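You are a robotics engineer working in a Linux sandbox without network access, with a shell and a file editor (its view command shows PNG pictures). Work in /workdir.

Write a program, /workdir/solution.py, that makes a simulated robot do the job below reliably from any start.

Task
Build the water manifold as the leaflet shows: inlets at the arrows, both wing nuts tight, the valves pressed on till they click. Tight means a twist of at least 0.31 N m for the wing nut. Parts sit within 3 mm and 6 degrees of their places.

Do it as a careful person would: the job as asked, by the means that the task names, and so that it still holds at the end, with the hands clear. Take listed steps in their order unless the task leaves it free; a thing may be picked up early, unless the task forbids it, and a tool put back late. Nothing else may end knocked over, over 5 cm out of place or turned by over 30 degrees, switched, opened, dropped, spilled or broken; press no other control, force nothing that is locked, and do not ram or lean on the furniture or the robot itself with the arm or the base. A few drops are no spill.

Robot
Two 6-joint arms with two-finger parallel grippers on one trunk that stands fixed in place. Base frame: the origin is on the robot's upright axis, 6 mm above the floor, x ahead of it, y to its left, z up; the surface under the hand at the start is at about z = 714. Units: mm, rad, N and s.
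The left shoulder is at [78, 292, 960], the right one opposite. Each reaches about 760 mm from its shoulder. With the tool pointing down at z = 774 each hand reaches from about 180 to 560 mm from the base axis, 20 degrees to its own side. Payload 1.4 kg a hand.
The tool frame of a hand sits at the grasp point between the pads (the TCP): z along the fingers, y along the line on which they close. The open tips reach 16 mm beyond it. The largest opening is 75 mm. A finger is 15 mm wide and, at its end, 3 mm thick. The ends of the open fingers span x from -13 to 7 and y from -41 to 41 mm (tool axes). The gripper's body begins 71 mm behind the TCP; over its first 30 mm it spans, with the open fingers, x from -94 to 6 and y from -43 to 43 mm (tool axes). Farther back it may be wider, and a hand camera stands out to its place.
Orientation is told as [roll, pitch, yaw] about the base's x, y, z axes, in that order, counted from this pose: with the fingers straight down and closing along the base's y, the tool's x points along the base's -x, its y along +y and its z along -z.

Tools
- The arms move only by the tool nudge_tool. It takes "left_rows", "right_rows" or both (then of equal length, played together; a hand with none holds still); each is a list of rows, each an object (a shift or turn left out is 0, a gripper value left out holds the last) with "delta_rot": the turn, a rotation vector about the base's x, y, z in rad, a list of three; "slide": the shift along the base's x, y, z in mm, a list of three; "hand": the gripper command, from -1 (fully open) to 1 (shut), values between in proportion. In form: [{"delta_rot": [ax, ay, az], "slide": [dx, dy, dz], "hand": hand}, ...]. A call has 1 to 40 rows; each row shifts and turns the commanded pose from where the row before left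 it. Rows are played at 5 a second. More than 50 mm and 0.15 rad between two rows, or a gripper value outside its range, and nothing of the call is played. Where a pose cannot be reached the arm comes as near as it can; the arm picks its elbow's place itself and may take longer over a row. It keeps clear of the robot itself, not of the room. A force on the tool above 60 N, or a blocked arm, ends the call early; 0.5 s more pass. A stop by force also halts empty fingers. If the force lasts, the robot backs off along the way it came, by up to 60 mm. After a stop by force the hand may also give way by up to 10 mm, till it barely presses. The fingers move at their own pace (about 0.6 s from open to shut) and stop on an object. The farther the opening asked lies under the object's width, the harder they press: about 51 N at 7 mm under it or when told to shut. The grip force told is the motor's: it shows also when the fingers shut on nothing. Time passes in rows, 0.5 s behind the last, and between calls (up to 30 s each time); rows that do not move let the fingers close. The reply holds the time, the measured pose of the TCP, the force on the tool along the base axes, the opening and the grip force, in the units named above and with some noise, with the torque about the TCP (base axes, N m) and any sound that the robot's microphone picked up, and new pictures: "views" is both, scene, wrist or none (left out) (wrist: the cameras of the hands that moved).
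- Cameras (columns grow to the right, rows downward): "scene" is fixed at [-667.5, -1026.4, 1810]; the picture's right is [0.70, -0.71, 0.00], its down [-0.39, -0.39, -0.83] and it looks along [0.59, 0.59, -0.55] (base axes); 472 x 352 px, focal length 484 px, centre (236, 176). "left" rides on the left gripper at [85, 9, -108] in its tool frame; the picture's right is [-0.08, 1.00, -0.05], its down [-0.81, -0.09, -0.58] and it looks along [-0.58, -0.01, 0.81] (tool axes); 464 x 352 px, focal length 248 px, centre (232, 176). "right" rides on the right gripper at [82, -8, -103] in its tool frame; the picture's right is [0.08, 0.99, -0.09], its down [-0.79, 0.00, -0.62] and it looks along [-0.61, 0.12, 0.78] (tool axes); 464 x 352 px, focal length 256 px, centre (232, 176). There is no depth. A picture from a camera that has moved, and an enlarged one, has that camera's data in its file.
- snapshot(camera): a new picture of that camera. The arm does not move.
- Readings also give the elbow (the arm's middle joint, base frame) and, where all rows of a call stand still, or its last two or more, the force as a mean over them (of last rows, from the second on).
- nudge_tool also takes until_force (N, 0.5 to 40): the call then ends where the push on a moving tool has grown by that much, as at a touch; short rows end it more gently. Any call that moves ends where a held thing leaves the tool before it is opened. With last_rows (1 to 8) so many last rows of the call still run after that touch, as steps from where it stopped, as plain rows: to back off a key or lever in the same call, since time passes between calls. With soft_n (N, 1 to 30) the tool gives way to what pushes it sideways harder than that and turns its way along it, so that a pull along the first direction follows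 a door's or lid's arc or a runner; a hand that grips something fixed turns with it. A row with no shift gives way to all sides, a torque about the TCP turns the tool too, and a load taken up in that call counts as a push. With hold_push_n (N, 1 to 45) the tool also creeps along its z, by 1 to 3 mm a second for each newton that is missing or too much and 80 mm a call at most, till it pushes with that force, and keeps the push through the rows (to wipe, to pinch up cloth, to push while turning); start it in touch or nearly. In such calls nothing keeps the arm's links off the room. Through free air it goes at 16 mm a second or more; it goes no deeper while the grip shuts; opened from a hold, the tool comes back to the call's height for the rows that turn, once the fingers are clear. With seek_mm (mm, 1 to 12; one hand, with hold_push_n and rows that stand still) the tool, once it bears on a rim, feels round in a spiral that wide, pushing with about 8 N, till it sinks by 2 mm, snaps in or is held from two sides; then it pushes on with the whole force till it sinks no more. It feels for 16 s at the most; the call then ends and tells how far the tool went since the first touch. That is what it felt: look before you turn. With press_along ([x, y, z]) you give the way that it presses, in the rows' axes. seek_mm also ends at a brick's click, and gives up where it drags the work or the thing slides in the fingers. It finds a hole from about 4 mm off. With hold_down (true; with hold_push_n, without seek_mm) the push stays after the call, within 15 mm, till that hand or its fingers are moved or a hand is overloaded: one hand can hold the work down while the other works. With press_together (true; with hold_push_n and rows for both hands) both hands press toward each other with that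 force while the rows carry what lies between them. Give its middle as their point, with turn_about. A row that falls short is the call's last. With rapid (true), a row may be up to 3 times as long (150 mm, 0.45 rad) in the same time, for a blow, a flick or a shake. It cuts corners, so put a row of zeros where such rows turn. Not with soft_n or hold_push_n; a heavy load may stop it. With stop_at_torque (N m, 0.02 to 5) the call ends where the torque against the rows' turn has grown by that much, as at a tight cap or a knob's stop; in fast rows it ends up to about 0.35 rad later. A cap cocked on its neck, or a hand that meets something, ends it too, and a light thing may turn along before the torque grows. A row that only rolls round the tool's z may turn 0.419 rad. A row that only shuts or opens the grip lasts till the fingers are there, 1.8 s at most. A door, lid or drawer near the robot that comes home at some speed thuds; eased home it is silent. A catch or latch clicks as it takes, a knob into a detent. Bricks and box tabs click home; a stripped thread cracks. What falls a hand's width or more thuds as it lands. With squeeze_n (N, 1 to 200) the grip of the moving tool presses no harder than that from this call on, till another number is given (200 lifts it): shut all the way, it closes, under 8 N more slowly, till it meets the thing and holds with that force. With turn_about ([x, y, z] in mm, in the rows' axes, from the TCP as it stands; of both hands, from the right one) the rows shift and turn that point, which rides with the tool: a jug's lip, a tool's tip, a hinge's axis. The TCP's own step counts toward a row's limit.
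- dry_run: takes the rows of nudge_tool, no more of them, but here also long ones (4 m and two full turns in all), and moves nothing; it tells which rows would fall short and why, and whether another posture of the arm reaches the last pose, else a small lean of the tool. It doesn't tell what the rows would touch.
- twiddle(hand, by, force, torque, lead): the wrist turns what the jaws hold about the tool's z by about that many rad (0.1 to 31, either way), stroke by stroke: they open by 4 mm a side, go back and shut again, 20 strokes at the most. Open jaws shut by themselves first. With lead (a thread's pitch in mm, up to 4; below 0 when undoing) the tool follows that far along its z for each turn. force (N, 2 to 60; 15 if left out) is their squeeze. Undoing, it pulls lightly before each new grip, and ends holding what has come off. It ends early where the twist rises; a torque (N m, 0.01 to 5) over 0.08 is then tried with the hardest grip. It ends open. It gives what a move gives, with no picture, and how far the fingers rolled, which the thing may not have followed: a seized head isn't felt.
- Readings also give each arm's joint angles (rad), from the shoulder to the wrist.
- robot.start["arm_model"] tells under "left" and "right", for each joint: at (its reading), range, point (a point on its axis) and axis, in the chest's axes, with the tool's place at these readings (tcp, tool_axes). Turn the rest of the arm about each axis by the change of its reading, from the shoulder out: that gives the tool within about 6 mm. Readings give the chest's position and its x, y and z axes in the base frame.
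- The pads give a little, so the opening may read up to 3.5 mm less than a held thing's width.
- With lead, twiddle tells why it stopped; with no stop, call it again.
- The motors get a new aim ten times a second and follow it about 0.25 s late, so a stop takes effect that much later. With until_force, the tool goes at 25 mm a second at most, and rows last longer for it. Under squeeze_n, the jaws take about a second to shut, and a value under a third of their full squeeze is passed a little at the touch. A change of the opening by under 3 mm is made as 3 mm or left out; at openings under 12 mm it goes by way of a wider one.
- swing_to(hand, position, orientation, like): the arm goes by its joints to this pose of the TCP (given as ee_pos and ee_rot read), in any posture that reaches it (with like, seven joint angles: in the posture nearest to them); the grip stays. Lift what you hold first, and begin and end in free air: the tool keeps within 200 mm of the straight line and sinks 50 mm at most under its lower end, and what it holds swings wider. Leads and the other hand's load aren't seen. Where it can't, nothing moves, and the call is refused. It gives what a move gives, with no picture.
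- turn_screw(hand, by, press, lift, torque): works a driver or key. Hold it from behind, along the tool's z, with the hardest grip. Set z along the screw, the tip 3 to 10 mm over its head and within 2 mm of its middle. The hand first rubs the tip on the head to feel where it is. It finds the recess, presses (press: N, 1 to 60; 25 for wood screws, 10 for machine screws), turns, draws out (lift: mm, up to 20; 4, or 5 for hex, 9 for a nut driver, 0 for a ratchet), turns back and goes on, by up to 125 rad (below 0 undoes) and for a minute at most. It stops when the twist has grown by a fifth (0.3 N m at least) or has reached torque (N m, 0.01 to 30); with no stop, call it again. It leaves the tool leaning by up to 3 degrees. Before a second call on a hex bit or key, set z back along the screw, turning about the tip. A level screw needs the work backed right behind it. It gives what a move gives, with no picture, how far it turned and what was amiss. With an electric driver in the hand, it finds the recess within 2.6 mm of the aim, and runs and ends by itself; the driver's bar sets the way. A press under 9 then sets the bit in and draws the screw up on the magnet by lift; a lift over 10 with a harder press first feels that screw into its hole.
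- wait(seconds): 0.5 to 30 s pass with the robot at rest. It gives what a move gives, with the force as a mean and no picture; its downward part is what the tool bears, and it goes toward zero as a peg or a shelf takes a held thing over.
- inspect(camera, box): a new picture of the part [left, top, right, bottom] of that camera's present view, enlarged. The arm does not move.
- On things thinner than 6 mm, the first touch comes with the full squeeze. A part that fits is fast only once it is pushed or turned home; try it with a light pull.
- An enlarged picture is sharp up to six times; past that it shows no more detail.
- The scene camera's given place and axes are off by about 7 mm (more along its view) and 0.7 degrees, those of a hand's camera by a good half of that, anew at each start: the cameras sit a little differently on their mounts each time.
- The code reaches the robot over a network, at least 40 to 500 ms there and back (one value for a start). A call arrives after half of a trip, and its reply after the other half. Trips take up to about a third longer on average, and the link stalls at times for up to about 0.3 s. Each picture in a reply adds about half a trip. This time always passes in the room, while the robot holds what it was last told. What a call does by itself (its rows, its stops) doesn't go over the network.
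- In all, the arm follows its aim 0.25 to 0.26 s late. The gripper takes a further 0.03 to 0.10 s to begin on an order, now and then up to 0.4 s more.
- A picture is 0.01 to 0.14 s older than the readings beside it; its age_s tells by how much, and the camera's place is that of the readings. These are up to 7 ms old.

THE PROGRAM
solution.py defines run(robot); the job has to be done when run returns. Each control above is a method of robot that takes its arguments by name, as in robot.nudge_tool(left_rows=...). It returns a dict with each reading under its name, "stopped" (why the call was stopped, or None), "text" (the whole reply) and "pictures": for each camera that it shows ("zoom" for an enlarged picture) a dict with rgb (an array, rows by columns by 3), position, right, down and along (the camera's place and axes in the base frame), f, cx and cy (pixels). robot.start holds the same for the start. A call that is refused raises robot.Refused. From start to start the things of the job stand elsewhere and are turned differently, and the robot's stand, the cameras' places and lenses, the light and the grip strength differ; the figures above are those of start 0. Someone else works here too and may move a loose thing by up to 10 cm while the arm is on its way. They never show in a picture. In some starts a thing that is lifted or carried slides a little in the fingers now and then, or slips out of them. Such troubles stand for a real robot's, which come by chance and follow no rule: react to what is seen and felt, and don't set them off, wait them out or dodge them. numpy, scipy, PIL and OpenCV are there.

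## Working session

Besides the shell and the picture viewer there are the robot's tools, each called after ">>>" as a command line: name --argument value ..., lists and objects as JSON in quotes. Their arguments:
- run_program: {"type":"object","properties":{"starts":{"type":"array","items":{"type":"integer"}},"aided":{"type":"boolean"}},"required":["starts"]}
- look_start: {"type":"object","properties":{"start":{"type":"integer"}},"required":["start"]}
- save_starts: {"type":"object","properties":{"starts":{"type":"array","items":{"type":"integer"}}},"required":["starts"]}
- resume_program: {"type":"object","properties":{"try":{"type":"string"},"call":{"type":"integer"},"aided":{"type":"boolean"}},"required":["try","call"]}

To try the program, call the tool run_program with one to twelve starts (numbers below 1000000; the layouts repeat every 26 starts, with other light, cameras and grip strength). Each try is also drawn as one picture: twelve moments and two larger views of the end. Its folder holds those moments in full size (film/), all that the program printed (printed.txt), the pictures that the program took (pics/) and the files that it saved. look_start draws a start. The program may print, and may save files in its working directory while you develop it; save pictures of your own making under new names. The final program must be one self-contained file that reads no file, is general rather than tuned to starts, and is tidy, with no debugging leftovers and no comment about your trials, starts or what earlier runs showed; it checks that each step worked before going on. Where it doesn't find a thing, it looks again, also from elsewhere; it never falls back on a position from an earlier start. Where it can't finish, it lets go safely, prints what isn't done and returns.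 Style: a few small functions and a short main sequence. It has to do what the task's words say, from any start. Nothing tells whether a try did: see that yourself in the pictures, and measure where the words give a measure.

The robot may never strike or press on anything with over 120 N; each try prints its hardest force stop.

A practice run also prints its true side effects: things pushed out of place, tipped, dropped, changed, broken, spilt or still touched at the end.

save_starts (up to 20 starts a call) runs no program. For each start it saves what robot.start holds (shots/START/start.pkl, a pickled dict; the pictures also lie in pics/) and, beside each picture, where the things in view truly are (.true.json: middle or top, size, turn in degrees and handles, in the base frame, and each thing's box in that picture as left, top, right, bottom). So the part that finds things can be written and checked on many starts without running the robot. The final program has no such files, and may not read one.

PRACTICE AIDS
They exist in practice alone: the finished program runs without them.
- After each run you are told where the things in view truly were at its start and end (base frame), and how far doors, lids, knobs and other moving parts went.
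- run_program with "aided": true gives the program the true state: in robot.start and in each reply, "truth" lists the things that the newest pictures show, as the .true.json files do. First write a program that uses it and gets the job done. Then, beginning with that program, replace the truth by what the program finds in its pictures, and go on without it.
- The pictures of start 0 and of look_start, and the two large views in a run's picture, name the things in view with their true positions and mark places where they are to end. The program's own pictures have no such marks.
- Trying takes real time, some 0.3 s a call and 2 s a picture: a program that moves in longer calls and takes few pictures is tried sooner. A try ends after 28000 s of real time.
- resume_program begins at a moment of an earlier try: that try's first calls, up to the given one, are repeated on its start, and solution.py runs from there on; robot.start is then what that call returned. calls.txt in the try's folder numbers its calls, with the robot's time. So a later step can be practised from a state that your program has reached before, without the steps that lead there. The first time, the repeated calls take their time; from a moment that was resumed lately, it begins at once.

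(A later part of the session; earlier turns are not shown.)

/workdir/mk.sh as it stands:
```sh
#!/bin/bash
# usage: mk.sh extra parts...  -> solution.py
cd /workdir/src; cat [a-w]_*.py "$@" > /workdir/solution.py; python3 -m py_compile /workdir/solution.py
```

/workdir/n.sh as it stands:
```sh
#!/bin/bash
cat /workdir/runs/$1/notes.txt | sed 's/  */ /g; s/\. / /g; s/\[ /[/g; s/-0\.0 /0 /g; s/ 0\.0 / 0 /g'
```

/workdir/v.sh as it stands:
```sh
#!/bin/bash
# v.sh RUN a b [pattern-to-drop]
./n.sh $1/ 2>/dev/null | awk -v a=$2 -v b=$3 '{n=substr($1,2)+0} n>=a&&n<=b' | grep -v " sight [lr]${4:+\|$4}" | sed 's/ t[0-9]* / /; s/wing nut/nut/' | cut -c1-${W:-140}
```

```bash
cd /workdir && cat src/h_move.py
```

```text
# ---------------------------------------------------------------- taking and putting down

class Hold:
    """A part in a hand."""

    def __init__(self, job, arm, part, grasp, width):
        self.job, self.arm, self.part, self.grasp, self.width = job, arm, part, grasp, width

    T = property(lambda self: self.arm.tool @ inv(self.grasp))

    def check(self):
        """See where the hand is and how the part sits in it."""
        if self.arm.opening < self.width - 7:
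            raise Slipped
        self.job.look(self.arm, [(self.part.shape, self.T), *self.job.placed(self.part)])
        pads = self.grasp @ pose(13 * Z)
        pivots = [pads @ spin(Y, angle) @ inv(pads) for angle in range(-24, 25, 8)]
        seen = examine(self.job, self.arm, self.part, self.T, pivots, 0.58)
        if seen is not None:
            self.grasp = inv(squared(self.part, seen, self.arm.tool[:3, 1])) @ self.arm.tool

    def wiggle(self):
        """Bear down lightly on the part while nudging it round and to and fro."""
        k = np.arange(1, 17)
        swell, none = np.sqrt(np.sin(np.pi * k / 17)), np.zeros(16)
        forces = np.c_[1.5 * swell * np.cos(1.26 * k), 1.5 * swell * np.sin(1.26 * k), -np.minimum(k, 4)]
        self.arm.bear(self.arm.tool, self.T[:3, 3], np.c_[forces, none, none, 300 * swell * np.sin(0.79 * k)])

    def lower(self, place, wiggles):
        """Let the part down to the place, wiggling where it catches. Returns how far above the place it stays."""
        for _ in range(10):
            before = self.T[2, 3] - place[2, 3]
            self.arm.line(raised(place, max(before - 8, -2)) @ self.grasp, 2, free=False)
            height = self.T[2, 3] - place[2, 3]
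            if height < 1.5 or (before - height < 3 and not wiggles):
                break
            if before - height < 3:
                self.wiggle()
                wiggles -= 1
        return height

    def carry_over(self, place, relief):
        """Carry the part towards a spot over the place. Tells whether it was there already."""
        above = hover(relief, place @ self.grasp, self.width)
        there = max(gap(self.arm.tool, above)) < 20
        if not there:
            self.job.travel(self.arm, self.arm.joints(above), self.part, self.grasp)
        return there

    def put_down(self, place, rest):
        self.arm.line(raised(place, 8) @ self.grasp, 6)
        self.lower(place, 0)
        self.let_go(inv(place) @ rest)

    def open(self):
        self.part.T = self.T
        self.arm.relax()
        self.arm.set_jaws(roomy_opening(self.job.relief(self.part), self.part, self.grasp, self.width))

    def let_go(self, fall=np.eye(4)):
        """Open the jaws, rise, and see where the part has stayed."""
        job, arm, part = self.job, self.arm, self.part
        self.open()
        part.T = part.T @ fall
        if abs(arm.tool[2, 1]) > 0.2:
            arm.line(arm.tool @ pose(-25 * Z), 4)
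        arm.line(hover(job.relief(part), arm.tool, 75), 8)
        arm.set_jaws(75)
        job.look(arm, job.placed())
        locate(job, arm, part)


def locate(job, arm, part):
    """Note where a close look shows the part to be. Returns the pose as seen, or None if the part is gone."""
    seen = examine(job, arm, part, part.T, part.turns)
    if seen is None:
        job.lose(part, part.T)
        take_stock(job, arm)
    else:
        seen = squared(part, seen, Z)
        part.T = grounded(part, seen)
    return seen


def roomy_opening(relief, part, grasp, width):
    """How far the jaws can well open round the part where it lies."""
    for opening in (width + 3 * PLAY, width + 2 * PLAY):
        points = hand_points(opening)
        free = relief.clearance((part.T @ grasp)[None], points, 4)[0] > -2
        if free and part.shape.clearance(inv(grasp), points).min() > 2:
            return opening
    return width + PLAY


def hover(relief, T, opening):
    """A pose well above the tool pose T and above all that stands round it."""
    return raised(T, max(HOVER, 12 - relief.clearance(T[None], hand_points(opening), 10)[0]))


def approach(job, plan):
    """Bring a hand over the part and see it from there. Returns the arm, grasp, width and seen pose, or None."""
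    part, seen = plan.part, None
    for inertia in (2, 4, 12, 36, 100):
        if part.T is None or (choice := plan.grasp(inertia)) is None:
            return None
        arm, grasp, width = choice
        opening = roomy_opening(plan.relief, part, grasp, width)
        above = hover(plan.relief, part.T @ grasp, opening)
        arm.set_jaws(opening)
        if seen is not None and max(gap(arm.tool, above)) < 12:
            return arm, grasp, width, seen
        seen = locate(job, arm, part) if job.travel(arm, arm.joints(above)) else None
        if seen is None:
            arm.shunned.append(arm.joints(above))


def take(job, plan):
    """Pick the part up. Returns the hold, or None if that failed."""
    part, found = plan.part, approach(job, plan)
    if found is None:
        return None
    arm, grasp, width, seen = found
    by_wings, above = width in (WING_SPAN, WING_WIDTH), hover(plan.relief, seen @ grasp, width + PLAY)
    arm.line(raised(seen @ grasp, 24), 6)
    arm.descend(raised(seen @ grasp, 4 * by_wings), 1.5)
    if by_wings:
        arm.line(raised(seen @ grasp, -3), 2, free=False)
    job.lose(part, part.T)
    if gap(arm.tool, seen @ grasp)[0] < 7:
        arm.set_jaws(0, squeeze_n=SQUEEZE if by_wings else 200)
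    reached = inv(seen) @ arm.tool
    reached[:3, 3] += grasp[:3, 1] * ((grasp - reached)[:3, 3] @ grasp[:3, 1])
    held = abs(arm.opening - width + 1) < 4
    arm.shunned.append(arm.joints(above))
    if held:
        arm.load = part.weight
    else:
        arm.set_jaws(max(width, arm.opening) + PLAY)
    arm.line(above, 8)
    return Hold(job, arm, part, reached, width) if held else None


def hindrance(part, relief, way):
    """How ill it would suit to push the part 30 mm that way: into things, next to them, or away from the robot."""
    at = np.array([carry(pose(way * length) @ part.T, part.shape.points[::5]) for length in (4, 9, 15, 22, 30)])
    blocked, hemmed = relief.under(at, 0) > at[..., 2] + 2, relief.under(at[-1], 14) > at[-1, :, 2] + 2
    falls = at[..., 0].min() < TABLE_EDGE + 20
    return 30 * blocked.mean() + 10 * hemmed.mean() + 30 * falls + way[0] * max(part.T[0, 3], 20) / 20


def best_push(job, part, seed, count=20000):
    """The arm and three tool poses of a stroke in which the shut fingertips get behind the part and push it free."""
    random, points, relief = np.random.default_rng(seed), carry(part.T, part.shape.points[::3]), job.relief(part)
    ways = np.array([spin(Z, yaw)[:3, 0] for yaw in range(0, 360, 15)])
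    turns = np.array([spin(Z, side) @ spin(Y, -lean) @ leaning(yaw, 0) @ pose(-16 * Z)
                      for side in (-30, 0, 30) for lean in range(0, 57, 8) for yaw in range(-120, 121, 15)])
    index, bend, target = random.integers(24, size=count), random.integers(-3, 4, count), random.choice(points, count)
    inward, onward, offsets = ways[(index + bend) % 24], ways[index], points - target[:, None]
    lane = np.abs(np.vecdot(offsets, np.cross(Z, inward)[:, None])) < 5
    target += inward * np.where(lane & (offsets[..., 2] > -1), np.vecdot(offsets, inward[:, None]), 0).min(1)[:, None]
    tools = np.array([random.choice(turns, count)] * 3)
    tools[..., :3, 3] += target + [-random.uniform(6, 20, (count, 1)) * inward, 2 * inward, 2 * inward + 22 * onward]
    hindered = np.array([hindrance(part, relief, way) for way in ways])[index]
    off_centre = np.abs(np.cross(onward, points.mean(0) - target)[:, 2])
    glancing = np.maximum(8 - (lane * offsets[..., 2]).max(1), 0)
    stages = list(zip((job.relief(), relief, relief), raised(tools, -1)))
    awkward = np.array([sum(awkwardness(arm, *stage, SHUT) for stage in stages) for arm in job.arms])
    cost = hindered + np.abs(bend) / 8 + off_centre / 6 + glancing + awkward / 2
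    arm, best = np.unravel_index(cost.argmin(), cost.shape)
    if cost.min() == np.inf:
        raise Trouble(f"a {part.name} lies out of reach")
    return job.arms[arm], tools[:, best]


def dislodge(job, plan, attempt):
    """Push a part that lies too far off or too close to something, unless a closer look shows that it can be taken."""
    part, before = plan.part, carry(plan.part.T, plan.part.middle)
    arm, tools = best_push(job, part, attempt)
    job.travel(arm, arm.joints(hover(job.relief(), tools[0], 75)))
    seen = locate(job, arm, part)
    if seen is None or plan.grasp() is not None or np.linalg.norm(carry(seen, part.middle) - before) > 12:
        return
    first, middle, last = pose(carry(seen, part.middle) - before) @ tools
    arm.set_jaws(0, squeeze_n=200)
    arm.line(raised(first, 25), 6)
    arm.descend(first, 2)
    for tool in (middle, last):
        arm.line(tool, 3, free=False)
    arm.line(hover(plan.relief, arm.tool, 75), 8)
    arm.set_jaws(75)
    job.lose(part, arm.tool)


def deliver(plan, hold):
    """Carry the part to its seat, to a resting place or else back, and leave it there. Tells whether it went home."""
    if "valve" in hold.part.name and min(gap(hold.T, seat)[0] for seat in plan.places[:plan.seats]) < 12:
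        hold.let_go()    # it withstood the pull, so it has clicked on before
        return True
    for _ in range(6):
        hold.check()
        index = plan.destination(hold.arm, hold.grasp, hold.width)
        place, above = plan.places[index], hold.arm.tool
        if not hold.carry_over(place, plan.relief):
            continue
        if index >= plan.origin:
            break
        if insert(hold, place):
            home = "valve" not in hold.part.name or (faces_right(hold, place) and press_home(hold))
            hold.let_go()
            return home and index < plan.seats
        hold.arm.line(above, 6)
        hold.arm.shunned.append(hold.arm.q)
        plan.left[:plan.origin] = np.inf
    else:
        index = plan.origin
        hold.carry_over(plan.places[index], plan.relief)
    hold.put_down(plan.places[index], plan.rests[index])
    return False


# ---------------------------------------------------------------- fitting

TWIST = 0.6    # N m as the wrist reads it: the 0.31 asked for, the joint's friction and a good margin


def insert(hold, seat):
    """Set the part into its seat, trying a little to each side where it catches. Tells whether it went in."""
    clear, short = min(STUD_TOP + 5 - seat[2, 3], 30), 2 if hold.part.name == "wing nut" else 3.2
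    for x, y in ((0, 0), (0, 0), (1.2, 0), (-1.2, 0), (0, 1.5), (0, -1.5)):
        place = pose((x, y, 0)) @ seat
        hold.arm.line(raised(place, clear + 10) @ hold.grasp, 5)
        hold.check()
        if hold.arm.leeway((place @ hold.grasp)[None])[0] < -0.12:
            break
        hold.arm.descend(raised(place, clear) @ hold.grasp, 1.2)
        if hold.lower(place, 2) < short and gap(hold.T, seat)[0] < 6:
            return True
    return False


def faces_right(hold, seat):
    """Open the jaws, which may hide the valve's handle, and grip again unless it points the wrong way."""
    hold.open()
    seen = examine(hold.job, hold.arm, hold.part, hold.part.T, hold.part.turns)
    right = seen is None or abs(between(seat, seen)[5]) < rad(4)
    if right:
        hold.arm.set_jaws(0, squeeze_n=200)
    return right


def press_home(hold):
    """Lean on the valve and give it ever firmer pushes until it clicks. Tells whether it did.

    The pushes are short, because an arm that stands still far behind its command counts as blocked.
    """
    arm, start, point = hold.arm, hold.arm.tool, hold.T[:3, 3]

    def press(*forces, **options):
        arm.bear(start, point, np.outer(forces, (0, 0, -1, 0, 0, 0)), **options)
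        return "snap" in arm.news or "click" in arm.news

    clicked = press(*range(2, 17, 2)) or any(press(*range(21, f + 1, 5), 20, 16, rapid=True) for f in range(26, 57, 5))
    return press(13, 10, 7) or clicked


def swing(arm, hub, start, end):
    """Joint angles that swing the fingertips round the pose hub, from one yaw to another, as upright as the arm can."""
    path = []
    for yaw in np.linspace(start, end, int(abs(end - start) / 6) + 2)[1:]:
        tools = np.array([hub @ spin(Y, -lean) @ leaning(yaw, 0) @ pose((0.5, 0, -16)) for lean in range(36)])
        path.append(arm.joints(tools[np.argmax(np.minimum(arm.leeway(raised(tools, 10)), 0.02))]))
    return path


def sight_nut(job, arm, nut):
    """Note how high the nut stands on its stud, and how it is turned."""
    job.look(arm, job.placed(nut))
    foot, others = nut.T[:3, 3], [(gripper(arm.opening), arm.tool), BOARD, *job.placed(nut)]
    view = arm.picture(foot + 9 * Z, 70).shrunk(2, foot)
    guesses = [slide(view, nut.shape, pose(foot) @ spin(Z, yaw), 8, others) for yaw in range(0, 180, 6)]
    guesses.sort(key=lambda g: -g[1])
    fits = [fit(view, nut.shape, T, others, (2, 0.05), (3, 2, 2))[:2] for T, _ in guesses[:4]]
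    seen = max(fits, key=lambda f: f[1])[0]
    nut.T = pose((*foot[:2], np.clip(seen[2, 3], NUT_SEAT, THREAD_START + 2))) @ spin(Z, heading(seen[:3, 0]))


def stroke(arm, hub, yaw, twist):
    """Grip the nut's hub at that yaw, bear down lightly and turn it on, in short steps once it drags.

    Returns the yaw and the twist reached; the twist is None if the fingers found no hold.
    """
    arm.drive(swing(arm, raised(hub, 10), 90, yaw))
    arm.set_jaws(HUB + 2 * PLAY)
    if arm.descend(arm.base @ tool_at(swing(arm, hub, yaw, yaw)[0]), 2):
        arm.set_jaws(0, squeeze_n=200)
        arm.load = -4
    with contextlib.suppress(Slipped):
        while abs(arm.opening - HUB) < 4:
            start, yaw = yaw, max(yaw - (45 if twist < 0.25 else 12), -90)
            arm.drive(swing(arm, raised(hub, -1), start, yaw), free=False)
            twist = arm.torque[2]
            if yaw == -90 or twist >= TWIST:
                return yaw, twist
    return yaw, None


def on_stud(part):
    stud = pose((0, np.sign(part.T[1, 3]) * BRACKET_Y, THREAD_START - 2))
    return part.name == "wing nut" and gap(part.T, stud)[0] < 8


def tighten(job, nut):
    """Turn the nut down, half a turn at a time, until it is on the strap and twice in a row bears the twist."""
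    nut.T = pose((0, np.sign(nut.T[1, 3]) * BRACKET_Y, nut.T[2, 3]))
    middle = np.r_[nut.T[:2, 3], NUT_SEAT + 5]
    arm = min(job.arms, key=lambda arm: np.linalg.norm(arm.base[:3, 3] - middle))
    hub, twists, misses = pose(middle) @ spin(Z, heading(middle - arm.base[:3, 3])), [0], 0
    job.travel(arm, swing(arm, raised(hub, 30), 90, 90)[0])
    arm.set_jaws(52)
    for _ in range(30):
        sight_nut(job, arm, nut)
        hub[2, 3] = max(middle[2], nut.T[2, 3] + 1)
        yaw, twist = stroke(arm, hub, (heading(nut.T[:3, 0] @ hub[:3, :3]) + 60) % 180 - 72, twists[-1])
        twists, misses = (twists, misses + 1) if twist is None else ([*twists, twist], 0)
        arm.relax()
        arm.set_jaws(52)
        tight = min(twists[-2:]) >= TWIST and nut.T[2, 3] < NUT_SEAT + 4
        if tight or misses == 3 or min(twists[-5:]) >= TWIST:
            break
        arm.drive(swing(arm, raised(hub, 10), yaw, 90))
    arm.line(raised(arm.tool, 30), 8)
    if misses == 3:
        locate(job, arm, nut)
    elif not tight:
        raise Trouble("a wing nut does not screw down")
    return tight


def seats(job, part):
    """The poses in which the part may be fitted and that are still free."""
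    if "bar" in part.name:
        poses = [pose((BAR_X[part.colour], 0, BAR_SEAT)) @ spin(Z, 90)]
    elif "valve" in part.name:
        poses = [pose((BAR_X[part.colour], y, VALVE_SEAT)) @ spin(Z, 180) for y in both(STUB_Y)]
    else:
        z, step = (STRAP_SEAT, 180) if part.name == "strap" else (THREAD_START, 15)
        poses = [pose((0, y, z)) @ spin(Z, yaw) for y in both(BRACKET_Y) for yaw in range(0, 360, step)]
    taken = [other.T[1, 3] > 0 for other in job.parts if other.fitted and other.name == part.name]
    return [T for T in poses if (T[1, 3] > 0) not in taken]


def stopovers(job, part):
    """The first bar may change hands in the other one's seat."""
    return [] if any(other.fitted for other in job.parts) else [pose((-BAR_X[part.colour], 0, BAR_SEAT)) @ spin(Z, 90)]


def advance(job, part, plan, attempt):
    """Make one move of the plan. Tells whether the part is now fitted and seen to sit in its place."""
    if on_stud(part):
        return tighten(job, part)
    if plan.grasp() is None:
        dislodge(job, plan, attempt)
        return False
    hold = take(job, plan)
    if hold is None or not deliver(plan, hold) or part.T is None:
        return False
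    if part.name == "wing nut":
        return on_stud(part) and tighten(job, part)
    for seat in plan.places[:plan.seats]:
        if np.less(gap(part.T, seat), (4.5, 10)).all():
            part.T = seat
            return True
    return False


def install(job, name):
    """Fit the handiest loose part of that name."""
    loose = [part for part in job.parts if part.name == name and not part.fitted]
    for arm in job.arms:
        arm.shunned.clear()
    for move in range(24):
        survey(job, lambda: any(part.T is not None for part in loose))
        plans = [Plan(job.arms, part, job.relief(part), seats(job, part), stopovers(job, part), 200 + 20 * move)
                 for part in loose if part.T is not None]
        if not plans:
            raise Trouble(f"a {name} was not found")
        plan = min(plans, key=lambda plan: 0 if on_stud(plan.part) else plan.cost())
        try:
            plan.part.fitted = advance(job, plan.part, plan, move)
        except Slipped:
            job.lose(plan.part, job.busy.tool)
            job.busy.set_jaws(job.busy.opening + 2 * PLAY)
            job.busy.line(raised(job.busy.tool, 30), 10)
        job.busy.set_jaws(75)
        if plan.part.fitted:
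            return
    raise Trouble(f"a {name} could not be fitted")


# ---------------------------------------------------------------- the job

def get_bearings(job):
    """Find the backboard with both cameras, then the leaflet and the parts."""
    left, right = job.arms
    for arm in job.arms:
        arm.move(parked(arm))
    find_board(left)
    find_leaflet(job, left)
    left.move(parked(left))
    find_board(right)
    job.busy, looks = right, itertools.count()
    survey(job, lambda: next(looks) == len(LOOKOUTS) or len(job.placed()) == len(job.parts))


def build(job):
    for name in [part.name for part in job.parts if not part.fitted]:
        install(job, name)


def withdraw(job):
    """Set down what the hand that worked last may still hold, open it and draw it back from the work."""
    arm = job.busy
    if arm is not None:
        if arm.load > 0:
            arm.line(raised(arm.tool, TABLE - arm.tool[2, 3]), 5, free=False, until_force=10)
        arm.set_jaws(75)
        job.travel(arm, parked(arm))


def run(robot):
    job = Job(robot)
    try:
        get_bearings(job)
        build(job)
        print("The manifold is built: both wing nuts are tight and all four valves have clicked.")
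    except (Trouble, robot.Refused) as trouble:
        print(f"Stopped: {trouble}. Not fitted:", ", ".join(part.name for part in job.parts if not part.fitted))
    withdraw(job)
```

```bash
cd /workdir && echo "/workdir/runs/049_start133/d/cp_9.pkl 1" > resume.txt; ./mk.sh x_dbg.py x_full.py x_res3.py; cat src/x_dbg.py src/x_full.py src/x_res3.py; ls runs/049_start133/d/*.pkl | tail -12; grep -n "FITTED" runs/049_start133/printed.txt | tail -4
```

```text
# ---- development hooks
import sys; sys.path.insert(0,'/workdir/dev')
from dbg import *
RB=[None]; NP=[0]
def show(T): return None if T is None else '[%s]'%' '.join('%.1f'%x for x in np.r_[T[:3,3],Rotation.from_matrix(T[:3,:3]).as_euler('xyz',degrees=True)])
def diff(A,B): return None if B is None else '[%s]'%' '.join('%.1f'%x for x in between(A,B)*[1,1,1,57.3,57.3,57.3])
def say(*a): note('#%d t%.0f'%(RB[0].n,RB[0].t),*a)
def overlay(view,items,others,name):
    im=((view.rgb/255.)**.7*255).astype(np.uint8)
    for sh,T in items:
        idx,px,nm,ch=outline(view,sh,T,others)
        if not len(idx): continue
        off,tr=nearest_edges(view,px,nm,ch,3)
        for p,o,t in zip(px,off,tr): cv2.circle(im,tuple(np.round(p*16).astype(int)),10,(0,255,0) if abs(o)<1.5 and t>0.2 else (255,0,255),-1,cv2.LINE_AA,4)
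    NP[0]+=1; cv2.putText(im,'%d %s'%(RB[0].n,name),(3,12),0,0.45,(255,255,0),1); os.makedirs('o',exist_ok=True); cv2.imwrite('o/%04d_%04d.jpg'%(RB[0].n,NP[0]),im[...,::-1])
def hook(name,after):
    f=globals()[name]
    def g(*a,**k):
        r=f(*a,**k); after(r,*a,**k); return r
    globals()[name]=g
def vkeep(view,part,T,others,**k): keep('v%04d'%RB[0].n,dict(rgb=view.rgb,f=view.f,cx=view.centre[0]+.5,cy=view.centre[1]+.5,camera=view.camera,part=part.name,T=T,tool=others[0][1],opening=JOB[0].busy.opening,placed=[(p.name,p.T) for p in JOB[0].parts if p.T is not None and p is not part],**k))
def _search(r,view,part,ray,others):
    say('search',part.name,show(r[0]),'%.2f vis %.2f'%(r[1],visible(view,part,r[0],others))); overlay(view,[(part.shape,r[0])],others,'search %s %.2f'%(part.name,r[1])); vkeep(view,part,r[0],others,ray=ray)
def _refit(r,view,part,T,others,turns,least=None):
    R=T if r is None else r; q=fit(view.shrunk(21/np.sqrt(part.size),carry(R,part.middle)),part.shape,R,others,(3,.1),(2,))[1]
    if sys._getframe(2).f_code.co_name!='take_stock' or r is None: say('refit',part.name,show(r),'d',diff(T,r),'%.2f'%q); overlay(view,[(part.shape,R)],others,'refit %s %.2f'%(part.name,q)); vkeep(view,part,T,others)
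hook('search',_search); hook('refit',_refit)
hook('orient',lambda r,arm,view,lm=BOARD,others=():(r or lm is not BOARD or say('sight failed'),(r or lm is BOARD) and overlay(view,[lm],[(gripper(arm.opening),arm.tool),*[o for o in others if o[0] is not lm[0]]],'board %s'%r)))
_learn=Arm.learn
CAL=[]
def learn(self,true,seen,inf): say('sight' if true[2,3]==0 else 'BYBAR',self.side,diff(true,seen)); CAL.append(dict(n=RB[0].n,side=self.side,motors=self.motors,slack=self.slack,camera=inv(seen)@self.camera,inf=inf,mount=self.mount.copy(),base=self.base,errors=self.errors,load=self.load,joints=self.reply[self.side+'_joint angles'])); _learn(self,true,seen,inf)
Arm.learn=learn
JOB=[None]
def checkpoint(job,name):
    arms=[{k:v for k,v in a.__dict__.items() if k not in('robot','lens')}|dict(lens=dict(rgb=a.lens.rgb,f=a.lens.f,cx=a.lens.centre[0]+.5,cy=a.lens.centre[1]+.5)) for a in job.arms]
    keep('cp_'+name,dict(arms=arms,parts=[(p.T,p.fitted) for p in job.parts],leaflet=job.leaflet[1],busy=job.arms.index(job.busy),n=RB[0].n))
def restore(rb,path):
    d=pickle.load(open(path,'rb')); job=Job.__new__(Job); job.parts=kit(); job.arms=[]
    for a in d['arms']: A=Arm.__new__(Arm); A.__dict__.update(a,robot=rb,lens=View(a['lens'],np.eye(4))); job.arms.append(A)
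    for p,(T,f) in zip(job.parts,d['parts'] if '/037' not in path else d['parts'][1::-1]+d['parts'][2:]): p.T,p.fitted=T,f
    job.leaflet=leaflet(),d['leaflet']; job.busy=job.arms[d['busy']]; job.lost={}; rb.n=d['n']; JOB[0]=job; return job
REC=[]
_play=Arm.play
def play(self,aims,hand=None,**o):
    r=_play(self,aims,hand,**o); REC.append(dict(n=RB[0].n,side=self.side,cmd=joints_at(self.aim),q=self.motors,F=self.force,M=np.array(self.reply[self.side+'_ft_torque']),ok=r,tool=self.tool,o=o))
    return r
Arm.play=play
def jac(q):
    T=tool_at(q); return np.array([between(T,tool_at(q+d)) for d in np.eye(6)*1e-5]).T*1e5
def state(arm,tag,ref=None):
    M=np.array(arm.reply[arm.side+'_ft_torque']); say(tag,show(arm.tool) if ref is None else diff(ref,arm.tool),'F',arm.force,'M',M,'lag',(joints_at(arm.aim)-arm.motors)*1000//1,'tau',jac(arm.motors).T@np.r_[arm.force/1000,M],'o',arm.opening)
_read=Arm.read
def read(self,reply):
    _read(self,reply); ex=[l for l in reply['text'].split('\n') if l and not l.startswith(('t:','left_','right_','chest','right joints','left joints','stops so far'))]
    if ex and RB[0].n: say('TEXT',' | '.join(ex).replace('; the commanded pose is now the measured one','').replace(', approached as far as the arm can','')[:300],[k for k in reply if 'sound' in k])
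Arm.read=read

hook('take',lambda h,job,plan:say('take',plan.part.name,h and (h.arm.side,show(h.grasp),float(h.width),h.arm.opening,show(h.arm.tool))))
hook('best_push',lambda r,job,p,k:say('PUSH',p.name,show(p.T),show(r[1][0]),show(r[1][2])))
hook('insert',lambda r,hold,seat:say('insert',r,diff(seat,hold.T)))
hook('faces_right',lambda r,hold,seat:say('faces',r,hold.arm.opening,diff(seat,hold.T)))
hook('press_home',lambda r,hold:say('press',r,show(hold.T)))
hook('sight_nut',lambda r,job,arm,nut:0)
hook('stroke',lambda r,arm,hub,yaw,tw:say('stroke %.0f>%.0f'%(yaw,r[0]),r[1],arm.opening,'z %.1f'%[p for p in JOB[0].parts if p.name=='wing nut' and p.T is not None and gap(p.T,hub)[0]<20][0].T[2,3]))
hook('get_bearings',lambda r,job:(say('found',[(p.name,show(p.T)) for p in job.parts]),checkpoint(job,'0')))
hook('install',lambda p,job,name:(say('FITTED',name),checkpoint(job,str(sum(p.fitted for p in job.parts)))))
def mhook(cls,name,after):
    f=getattr(cls,name)
    def g(*a,**k):
        r=f(*a,**k); after(r,*a,**k); return r
    setattr(cls,name,g)
mhook(Arm,'descend',lambda r,a,g,w:r or say('descend failed',diff(g,a.tool)))
mhook(Hold,'lower',lambda r,h,place,w:say('lower',diff(place,h.T),h.arm.force))
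mhook(Hold,'wiggle',lambda r,h:say('wiggle',show(h.T)))
mhook(Plan,'destination',lambda r,pl,*a:say('dest',show(pl.places[r]),r-pl.seats,'%.1f'%pl.left[r]))
mhook(Plan,'cost',lambda r,pl:say('plan',pl.part.name,show(pl.part.T),'%.2f'%r))
mhook(Arm,'bear',lambda r,a,T,p,l,**o:l[:,2].min()<-20 and say('bear',l[:,2].min(),diff(T,a.tool),a.force,a.opening))
print=lambda *a:say('PRINT' if 'built' in a[0] else 'CRASH',*a)
_run=run; _Job=Job.__init__
def _init(self,robot): JOB[0]=self; _Job(self,robot)
Job.__init__=_init
def run(robot):
    RB[0]=Log(robot)
    try: _run(RB[0]); say('END')
    except Exception as e:
        import traceback; say('CRASH',repr(e),'' if isinstance(e,Trouble) else traceback.format_exc()[-700:])
    keep('rec',REC); keep('cal',CAL)
# resume: resume.txt = checkpoint, number of parts to fit
def run(robot):
    path,count=open('/workdir/resume.txt').read().split()
    RB[0]=Log(robot); job=restore(RB[0],path)
    try:
        for name in [p.name for p in job.parts if not p.fitted][:int(count)]: install(job,name)
        say('END')
    except Exception as e:
        import traceback; say('CRASH',repr(e),'' if isinstance(e,Trouble) else traceback.format_exc()[-700:])
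    keep('rec',REC)
runs/049_start133/d/v1554.pkl
runs/049_start133/d/v1564.pkl
runs/049_start133/d/v1566.pkl
runs/049_start133/d/v1576.pkl
runs/049_start133/d/v1578.pkl
runs/049_start133/d/v1588.pkl
runs/049_start133/d/v1590.pkl
runs/049_start133/d/v1600.pkl
runs/049_start133/d/v1603.pkl
runs/049_start133/d/v1606.pkl
runs/049_start133/d/v1616.pkl
runs/049_start133/d/v1619.pkl
```

```bash
cd /workdir && cat src/f_plan.py src/g_job.py
```

```text
# ---------------------------------------------------------------- planning

HOVER = 45


class Relief:
    """How high things stand over the table, on a 1 mm grid."""
    CORNER, CELLS = np.array([-400, -700]), np.array([900, 1400])

    def __init__(self, things):
        self.grown = {0: np.full(self.CELLS, TABLE, np.float32)}
        solids = [carry(T, corners) for shape, T in [FIXTURES, *things] for corners in shape.corners]
        for corners in sorted(solids, key=lambda c: c[:, 2].max()):
            cells = np.int32(np.round(corners[:, :2] - self.CORNER))
            cv2.fillConvexPoly(self.grown[0], cv2.convexHull(cells[:, ::-1].copy()), corners[:, 2].max())

    def under(self, points, margin):
        """The height of the highest thing within a margin (mm) round each point."""
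        if margin not in self.grown:
            disc = cv2.getStructuringElement(cv2.MORPH_ELLIPSE, (2 * margin + 1,) * 2)
            self.grown[margin] = cv2.dilate(self.grown[0], disc)
        cells = np.clip(points[..., :2] - self.CORNER + 0.5, 0, self.CELLS - 1).astype(int)
        return self.grown[margin][cells[..., 0], cells[..., 1]]

    def clearance(self, poses, points, margin):
        """The least height of the points over the relief, at each of the poses."""
        heights = []
        for some in np.array_split(poses, len(poses) // 500 + 1):
            at = points @ some[:, :3, :3].transpose(0, 2, 1) + some[:, None, :3, 3]
            heights.append((at[..., 2] - self.under(at, margin)).min(1))
        return np.concatenate(heights)


def lean_of(tools):
    """How far (rad) the tool is from pointing straight down."""
    return np.arccos(np.clip(-tools[..., 2, 2], -1, 1))


def awkwardness(arm, relief, tools, width, grace=0):
    """A cost for each tool pose with the jaws round a width.

    It is endless where the pose is out of reach or the hand hits something, by more than the grace (about mm).
    """
    cost, tilt = np.full(len(tools), np.inf), 0.87 if width in (BAR_WIDTH, SHUT) else 0.5
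    index = np.flatnonzero((tools[:, 2, 2] < -0.3) & (np.abs(tools[:, 2, 1]) < tilt))
    index = index[arm.leeway(raised(tools[index], HOVER - 6 * grace)) > -grace / 50]
    tools = tools[index]
    leeway, reach = arm.leeway(tools), np.linalg.norm((tools - arm.base)[:, :2, 3], axis=1)
    tight, roomy = (relief.clearance(tools, hand_points(width + PLAY), margin) for margin in (1, 5))
    cost[index] = lean_of(tools) ** 2 + (reach / 600) ** 6 + 10 * np.maximum(0.12 - leeway, 0) + 2 * (roomy < 0)
    cost[index[(leeway < -grace / 50) | (tight < -grace)]] = np.inf
    postures = arm.joints(raised(tools, HOVER))
    for q in arm.shunned:
        cost[index] += 2 * (np.abs(postures - q).max(1) < 0.15)
    return cost


def overlean(part, grasps):
    """The cost of fitting the part with the hand leaning as in these grasps."""
    return (np.maximum(np.degrees(lean_of(grasps)) - part.slant, 0) / 6) ** 2


def resting_places(part, relief, tries):
    """Free, flat spots for the part: pairs of the pose in which it is let go and that in which it comes to rest."""
    random, places, points = np.random.default_rng(tries), [], part.shape.points[::7]
    for _ in range(tries):
        stance, tilt = part.rests[random.integers(len(part.rests))]
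        x, y, yaw = random.triangular(-175, -175, 140), random.uniform(-450, 450), 10 * random.integers(36)
        T = pose((x, y, 0)) @ spin(Z, yaw) @ part.stances[stance]
        T[0, 3] += max(TABLE_EDGE + 25 - carry(T, points)[:, 0].min(), 0)
        at = carry(T, points)
        foot, level = at[:, 2] < 2, floor_at(at).min()
        if (floor_at(at[foot] + np.sign(at[foot]) * 12) == level).all():
            if (relief.under(at, 12) <= level + np.where(foot, 0, at[:, 2])).all():
                tilted = T @ spin(unit(X + random.choice((0, 0, 0.3, -0.3)) * Y), tilt)
                places.append((raised(tilted, level - carry(tilted, points)[:, 2].min()), raised(T, level)))
    return places


class Plan:
    """The least awkward way to bring a part to one of its seats, in up to four moves by either arm.

    places lists the seats, the stopovers, where the part lies now (origin) and resting places. left is the cost of
    what remains to be done from each place, onward the same for each arm and grasp once the part is in the hand.
    """

    def __init__(self, arms, part, relief, seats, stopovers, effort):
        self.arms, self.part, self.relief = arms, part, relief
        self.seats, self.origin = len(seats), len(seats + stopovers)
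        pairs = [(T, T) for T in (*seats, *stopovers, part.T)] + resting_places(part, relief, 25 * effort)
        self.places, self.rests = map(np.array, zip(*pairs))
        self.left = np.where(np.arange(len(pairs)) < self.seats, 0, np.inf)
        putting, taking = self.costs(self.places[:effort]), self.costs(self.rests[self.seats:effort])
        putting[..., :self.seats] += overlean(part, part.grasps)[:, None]
        for _ in range(4):
            self.onward = (putting + self.left[:effort]).min(2)
            self.rate(slice(self.seats, effort), taking)

    def rate(self, some, taking):
        """Work out what is left to do from some of the resting places, given the costs of taking the part there."""
        rests = self.rests[some]
        tipping = 1 - np.vecdot(rests[:, :, 2], self.places[some, :, 2])
        brink = np.clip((TABLE_EDGE + 70 - rests[:, 0, 3]) / 40, 0, 1)
        ways = (rests[:, None] - self.places[:self.seats]) * (self.part.size, 0, 0, 1)
        risk = 2.5 + 10 * tipping + 1.5 * brink + np.linalg.norm(ways, axis=(2, 3)).min(1) / 300
        self.left[some] = risk + (taking + self.onward[..., None]).min((0, 1))

    def costs(self, places, grace=0):
        """The cost of each arm's holding the part in each grasp at each of the places."""
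        part = self.part
        cost = np.zeros((len(self.arms), len(part.grasps), len(places))) + part.costs[:, None]
        for (i, arm), width in itertools.product(enumerate(self.arms), set(part.widths)):
            some = part.widths == width
            tools = (places @ part.grasps[some, None]).reshape(-1, 4, 4)
            cost[i, some] += awkwardness(arm, self.relief, tools, width, grace).reshape(some.sum(), len(places))
        return cost

    def totals(self):
        """The cost of the whole way for each arm and first grasp; those that only just fail are a last resort."""
        strict, lenient = (self.costs(levelled(self.part)[None], grace)[..., 0] for grace in (0, 1.5))
        return np.minimum(strict, lenient + 2) + self.onward

    def cost(self):
        return self.totals().min()

    def grasp(self, inertia=2):
        """The arm, grasp and width with which to take the part from where it lies, or None."""
        T = levelled(self.part)
        away = [np.abs(arm.joints(raised(T, HOVER) @ self.part.grasps) - arm.q).max(1) for arm in self.arms]
        total = self.totals() + inertia * np.minimum(away, 0.3)
        arm, index = np.unravel_index(total.argmin(), total.shape)
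        if total.min() < np.inf:
            return self.arms[arm], inv(self.part.T) @ T @ self.part.grasps[index], self.part.widths[index]

    def destination(self, arm, grasp, width):
        """The number of the place to which to bring the part in the grasp that came about; the seats come first."""
        strict, lenient = (awkwardness(arm, self.relief, self.places @ grasp, width, grace) for grace in (0, 4))
        cost = (np.minimum(strict, lenient + 3) + lenient) / 2
        cost[:self.seats] += overlean(self.part, grasp) / 2
        fresh = [i for i in np.argsort(cost)[:80] if i > self.origin and self.left[i] == np.inf]
        self.rate(fresh, self.costs(self.rests[fresh]))
        cost += np.minimum(np.abs(arm.joints(raised(self.places, HOVER) @ grasp) - arm.q).max(1), 0.25) * 4
        cost += np.r_[self.left[:self.seats], np.minimum(self.left[self.seats:], 100)]
        cost[self.origin] = 200
        return cost.argmin()


def levelled(part):
    """The part's pose; for a lying wing nut, the nearest one in which it lies with its wings level."""
    T = part.T
    if part.name != "wing nut" or T[2, 2] > 0.7:
        return T
    pitch, tips = 90 if T[2, 2] > -0.25 else 119, carry(T, 12 * Z)
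    tips[2] = floor_at(tips) + WING_HEIGHT[pitch] if tips[2] < floor_at(tips) + 12 else tips[2]
    return pose(tips, Z * np.arctan2(T[0, 2], -T[1, 2])) @ spin(X, pitch) @ spin(Z, 180 * (T[2, 1] < 0)) @ pose(-12 * Z)


# ---------------------------------------------------------------- keeping track of the parts

LOOKOUTS = [(-20, -270), (90, -300), (-20, 270), (90, 300), (-120, 330), (0, 460), (200, 330), (-150, 120), (0, 0),
            (-150, -120), (-120, -330), (0, -460), (200, -330)]


class Job:
    """The arms, and where everything is known to be."""

    def __init__(self, robot):
        self.arms, self.parts, self.leaflet = [Arm(robot, side) for side in SIDES], kit(), None
        self.busy, self.lost = None, {}

    def placed(self, but=None):
        return [(part.shape, part.T) for part in self.parts if part.T is not None and part is not but]

    def relief(self, but=None):
        return Relief([BOARD, self.leaflet, *self.placed(but)])

    def lose(self, part, T):
        part.T, part.astray, self.lost[part] = None, near_board(T[:3, 3], 55), T[:2, 3]

    def look(self, arm, things):
        """A new view of the things, by which the arm gets its bearings from the backboard or else from a fitted bar."""
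        view, bars = arm.picture(), [(part.shape, part.T) for part in self.parts if part.fitted and "bar" in part.name]
        any(orient(arm, view, landmark, [BOARD, *things]) for landmark in [BOARD, *bars])
        return view

    def use(self, arm):
        """Get the other arm out of this one's way, and start this one afresh from where it stands."""
        if self.busy not in (None, arm):
            self.travel(self.busy, parked(self.busy))
            arm.relax()
        self.busy = arm

    def travel(self, arm, goal, part=None, grasp=None):
        """Go to the joint angles goal over everything in the way, perhaps with a part in the hand."""
        self.use(arm)
        points, relief = hand_points(round(arm.opening)), self.relief(part)
        if part is not None:
            points = np.vstack([points, carry(inv(grasp), part.shape.points[::7])])

        def room(path):
            tools = np.array([arm.base @ tool_at(q) for q in path])
            return np.c_[relief.clearance(tools, points, 20), 200 * arm.leeway(tools)]

        def climb(q):
            tools = np.array([raised(arm.base @ tool_at(q), height) for height in range(0, 120, 12)])
            enough = (room(arm.joints(tools))[:, 0] > 20) | np.r_[arm.leeway(tools[1:]) < 0, True]
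            return [q, *arm.joints(tools[1:enough.argmax() + 1])]

        for least in (0, 0.25):
            up, down = climb(arm.q), climb(goal)[::-1]
            needed = np.minimum(20, room([up[-1], down[0]]).min(0) - 2)
            over = max((arc(up[-1], down[0], lift) for lift in np.arange(least, 0.75, 0.05)),
                       key=lambda path: min((room(path) - needed).min(), 0))
            if arm.drive([*up[1:], *over, *down[1:]]):
                return True
        arm.shunned.append(goal)
        return False


def find_leaflet(job, arm):
    """Where the leaflet stands behind the backboard."""
    arm.move(lookout(arm, (170, 0, 0), 480, 0, 35))
    view, sheet = arm.picture(), leaflet()
    orient(arm, view)
    hand = [(gripper(arm.opening, margin=2), arm.tool)]
    fits = [fit(view, sheet, pose((x, y, -10)), hand, (15, 0.03), (12, 8, 4, 2))[:2]
            for x in (150, 180) for y in range(-200, 201, 25)]
    job.leaflet = sheet, max(fits, key=lambda f: merit(view, sheet, *f, hand))[0]


def visible(view, part, T, others):
    """The share of the part, at the pose T, that the view shows."""
    points, eye = carry(T, part.shape.points[::7]), view.camera[:3, 3]
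    depth, _ = first_hit(others, eye, unit(points - eye))
    return np.mean(view.shows(view.project(points)) & (depth > np.linalg.norm(points - eye, axis=1) - 2))


def refit(view, part, T, others, turns, least=None):
    """The pose near T at which the view shows the part, or None. One of the turns is believed if it fits far better."""
    middle, scale = carry(T, part.middle), 7 / np.sqrt(part.size)
    coarse, fine = view.shrunk(1.5 * scale, middle), view.shrunk(min(3 * scale, 2), middle)
    best, fits = T, []
    for _ in range(3):
        before, guesses = best, [slide(coarse, part.shape, best @ turn, 14, others, 2) for turn in turns]
        for start, _ in [(best, 0), *sorted(guesses, key=lambda g: -merit(coarse, part.shape, *g, others))[:3]]:
            rough = fit(coarse, part.shape, start, others, (3, 0.1), (5, 3, 2))[0]
            seen, share, _ = fit(fine, part.shape, rough, others, (3, 0.1), (4, 3, 2))
            trust = 1 - min(gap(T, seen)[1] / 40, 0.15)
            fits.append((trust * merit(fine, part.shape, seen, share, others), seen, share))
        _, best, share = max(fits, key=lambda f: f[0])
        if not 0.55 < share < 0.88 or max(gap(before, best)) < 5:
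            break
    return best if share > (least or 0.8 * part.share) else None


def examine(job, arm, part, T, turns, least=None):
    """Take a close look at a part that should be at T. Returns its pose, or None if it isn't there."""
    view = arm.picture(carry(T, part.middle), 1.6 * part.size)
    return refit(view, part, T, [(gripper(arm.opening), arm.tool), BOARD, *job.placed(part)], turns, least)


def squared(part, T, axis):
    """The pose T with the part's long faces square to the axis, if they are so as far as can be seen."""
    roll = (heading(axis @ T[:3, 1:3]) + 45) % 90 - 45
    return T @ pose(part.mark) @ spin(X, roll) @ pose(-part.mark) if abs(roll) < part.blur else T


def grounded(part, T):
    """The pose T, moved onto the table or the job board if it is nearly there."""
    points = carry(T, part.shape.points)
    height = (points[:, 2] - floor_at(points)).min()
    return raised(T, -height) if abs(height) < 4 else T


def take_stock(job, arm):
    """Forget the loose parts that are no longer where the camera should see them, and look for all that are missing."""
    view = job.look(arm, job.placed())
    hand = gripper(arm.opening, margin=2), arm.tool
    for part in job.parts:
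        if part.T is not None and not part.fitted:
            others = [hand, BOARD, *job.placed(part)]
            if visible(view, part, part.T, others) > 0.8 and refit(view, part, part.T, others, [np.eye(4)]) is None:
                part.T = None
    for name in ("red bar", "blue bar", "red valve", "blue valve", "strap", "wing nut"):
        tried = []
        while missing := [part for part in job.parts if part.name == name and part.T is None]:
            part, others = max(missing, key=lambda part: part.astray), [hand, BOARD, job.leaflet, *job.placed()]
            fresh = [s for s in spots(view, part, others) if all(np.linalg.norm(s - t) > 5 for t in tried)]
            if not fresh or len(tried) > 4:
                break
            tried.append(fresh[0])
            close = arm.picture(on_level(view, fresh[0], 10), 60 + 1.3 * part.size)
            T, share = search(close, part, view.rays(fresh[0]), others)
            if share > part.share and visible(close, part, T, others) > (0.85 if "bar" in name else 0.7):
                part.T = grounded(part, squared(part, T, Z))


def look_at(job, x, y, yaw=0):
    arm = min(job.arms, key=lambda arm: np.linalg.norm(arm.base[:2, 3] - (x, y)) - 60 * (arm is job.busy))
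    job.travel(arm, lookout(arm, (x, y, 0), 360 - abs(yaw), yaw))
    take_stock(job, arm)


def survey(job, enough):
    """Look for the parts just lost where they were last, then all over the table until enough() are found."""
    while job.lost:
        part, place = job.lost.popitem()
        for yaw in (0, 60, -60):
            if part.T is None:
                look_at(job, *place, yaw)
    for yaw, place in itertools.product((0, -60, 60), LOOKOUTS):
        if enough():
            return
        look_at(job, *place, yaw)
```

```bash
cd /workdir && ls runs/049_start133/ ; grep -rn "FITTED" runs/049_start133/*.txt | tail -3; W=130 ./v.sh 049_start133 1421 1520 "sight\|TEXT" | head -50
```

```text
calls.log
calls.txt
d
film
film.png
notes.txt
o
pics
printed.txt
solution.py
runs/049_start133/notes.txt:443:#1279 t2817 FITTED red valve
runs/049_start133/notes.txt:494:#1375 t3031 FITTED red valve
runs/049_start133/notes.txt:520:#1421 t3139 FITTED blue valve
#1421 refit blue valve [-42.2 -44.7 58.2 0 0.3 -179.9] d [-0.4 -0.6 1.9 0 -0.3 0.1] 0.97
#1421 FITTED blue valve
#1421 plan blue valve [184.2 -363.9 -4.3 -87.8 16.2 -16.4] inf
#1421 PUSH blue valve [184.2 -363.9 -4.3 -87.8 16.2 -16.4] [190.2 -375.7 3.3 131.0 11.4 99.8] [167.6 -351.7 3.3 131.0 11.4 99.8]
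#1423 refit blue valve [192.5 -368.4 -3.5 -89.1 15.7 -15.7] d [8.3 -4.5 0.8 -1.3 -0.1 1.1] 0.99
#1433 descend failed [4.4 -1.7 9.7 -0.3 -1.3 0.0]
#1440 search blue valve [170.1 -352.0 0.1 -88.6 17.4 -15.8] 0.85 vis 1.00
#1440 plan blue valve [170.1 -352.0 0.1 -88.6 17.4 -15.8] inf
#1440 PUSH blue valve [170.1 -352.0 0.1 -88.6 17.4 -15.8] [148.1 -312.1 16.1 -150.9 -7.4 -76.9] [142.6 -351.8 16.1 -150.9 -7.4 -76
#1442 refit blue valve [168.4 -351.2 -1.3 -90.4 17.7 -16.3] d [-1.7 0.8 -1.4 -1.5 0.7 -0.0] 0.83
#1457 search blue valve [171.9 -349.7 -1.6 -87.9 17.3 -14.8] 0.84 vis 1.00
#1457 plan blue valve [171.9 -349.7 -4.3 -87.9 17.3 -14.8] inf
#1457 PUSH blue valve [171.9 -349.7 -4.3 -87.9 17.3 -14.8] [174.2 -284.7 11.9 -141.0 9.6 -71.6] [158.6 -318.7 11.9 -141.0 9.6 -71.
#1459 refit blue valve [171.2 -352.9 5.3 -90.3 16.7 -16.0] d [-0.7 -3.2 9.6 -2.4 0.1 -0.5] 0.83
#1474 search blue valve [174.4 -370.1 2.8 -88.3 15.9 -11.6] 0.90 vis 1.00
#1474 plan blue valve [174.4 -370.1 2.8 -88.3 15.9 -11.6] inf
#1474 PUSH blue valve [174.4 -370.1 2.8 -88.3 15.9 -11.6] [197.1 -304.2 7.6 -134.1 22.5 -110.4] [167.1 -334.1 7.6 -134.1 22.5 -110
#1476 refit blue valve [166.3 -374.0 -0.9 -89.1 17.8 -12.6] d [-8.1 -3.9 -3.7 -0.4 2.1 -0.7] 0.89
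#1491 search blue valve [177.0 -394.1 3.6 -88.2 23.0 0.7] 0.95 vis 1.00
#1491 plan blue valve [177.0 -394.1 3.6 -88.2 23.0 0.7] inf
#1491 PUSH blue valve [177.0 -394.1 3.6 -88.2 23.0 0.7] [183.5 -407.5 16.6 134.1 22.5 110.4] [149.7 -389.2 16.6 134.1 22.5 110.4]
#1493 refit blue valve None d None 0.09
#1495 search blue valve [168.9 -407.0 -2.5 -89.9 15.9 -1.3] 0.99 vis 0.75
#1495 plan blue valve [168.9 -407.0 -3.2 -89.9 15.9 -1.3] inf
#1495 PUSH blue valve [168.9 -407.0 -3.2 -89.9 15.9 -1.3] [179.3 -341.3 3.6 -134.1 22.5 -110.4] [154.6 -373.5 3.6 -134.1 22.5 -110
#1497 refit blue valve [168.3 -401.0 0.4 -88.8 16.1 -2.0] d [-0.6 6.0 3.6 1.1 0.1 -1.0] 0.57
#1509 search blue valve [185.3 -422.7 0.9 -91.0 14.9 7.5] 0.87 vis 1.00
#1509 plan blue valve [185.3 -422.7 -2.3 -91.0 14.9 7.5] inf
#1509 PUSH blue valve [185.3 -422.7 -2.3 -91.0 14.9 7.5] [162.9 -356.6 8.1 -134.1 22.5 -110.4] [134.6 -374.6 8.1 -134.1 22.5 -110.
#1511 refit blue valve [183.3 -423.6 -3.3 -87.7 14.9 12.2] d [-2.0 -1.0 -1.0 3.1 0.5 3.8] 0.94
```

>>> resume_program --try "049_start133" --call 1421

```text
start 133: the program ran to its end; ended at 3877 s after 256 calls; force stops 0; side effects: none; picture: runs/052_start133/film.png
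truly, at the start (base frame, mm): red manifold bar middle [511.0, 264.0, 760.0], turned -174.0 degrees; blue manifold bar middle [555.0, -144.0, 760.0], turned -174.0 degrees; clamp strap middle [531.0, 322.0, 749.0], turned 98.0 degrees; clamp strap middle [601.0, -193.0, 749.0], turned 90.0 degrees; wing nut middle [415.0, 373.0, 743.0], turned 152.0 degrees; wing nut middle [529.0, -249.0, 743.0], turned -143.0 degrees; red valve middle [539.0, 443.0, 731.0], turned -79.0 degrees; red valve middle [583.0, 453.0, 737.0], turned 124.0 degrees; blue valve middle [603.0, -230.0, 763.0], turned -80.0 degrees; blue valve middle [765.0, -256.0, 731.0], turned 163.0 degrees; work light middle [334.0, -637.0, 890.0], turned -38.0 degrees; manifold backboard middle [533.0, 60.0, 771.0], turned -84.0 degrees; manifold job board middle [533.0, 60.0, 734.0], turned -84.0 degrees
truly, at the end (base frame, mm): red manifold bar middle [568.0, 68.0, 783.0], turned -85.0 degrees; blue manifold bar middle [485.0, 62.0, 783.0], turned -85.0 degrees; clamp strap middle [519.0, 152.0, 790.0], turned 94.0 degrees; clamp strap middle [534.0, -37.0, 790.0], turned 95.0 degrees; wing nut middle [519.0, 152.0, 804.0], turned -67.0 degrees; wing nut middle [535.0, -38.0, 804.0], turned -154.0 degrees; red valve middle [560.0, 104.0, 820.0], turned -85.0 degrees; red valve middle [567.0, 14.0, 820.0], turned -86.0 degrees; blue valve middle [484.0, 9.0, 820.0], turned -85.0 degrees; blue valve middle [776.0, -219.0, 731.0], turned 150.0 degrees; manifold leaflet middle [810.0, 94.0, 854.0], turned -85.0 degrees; manifold backboard middle [527.0, 57.0, 771.0], turned -85.0 degrees; manifold job board middle [527.0, 57.0, 734.0], turned -85.0 degrees
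```

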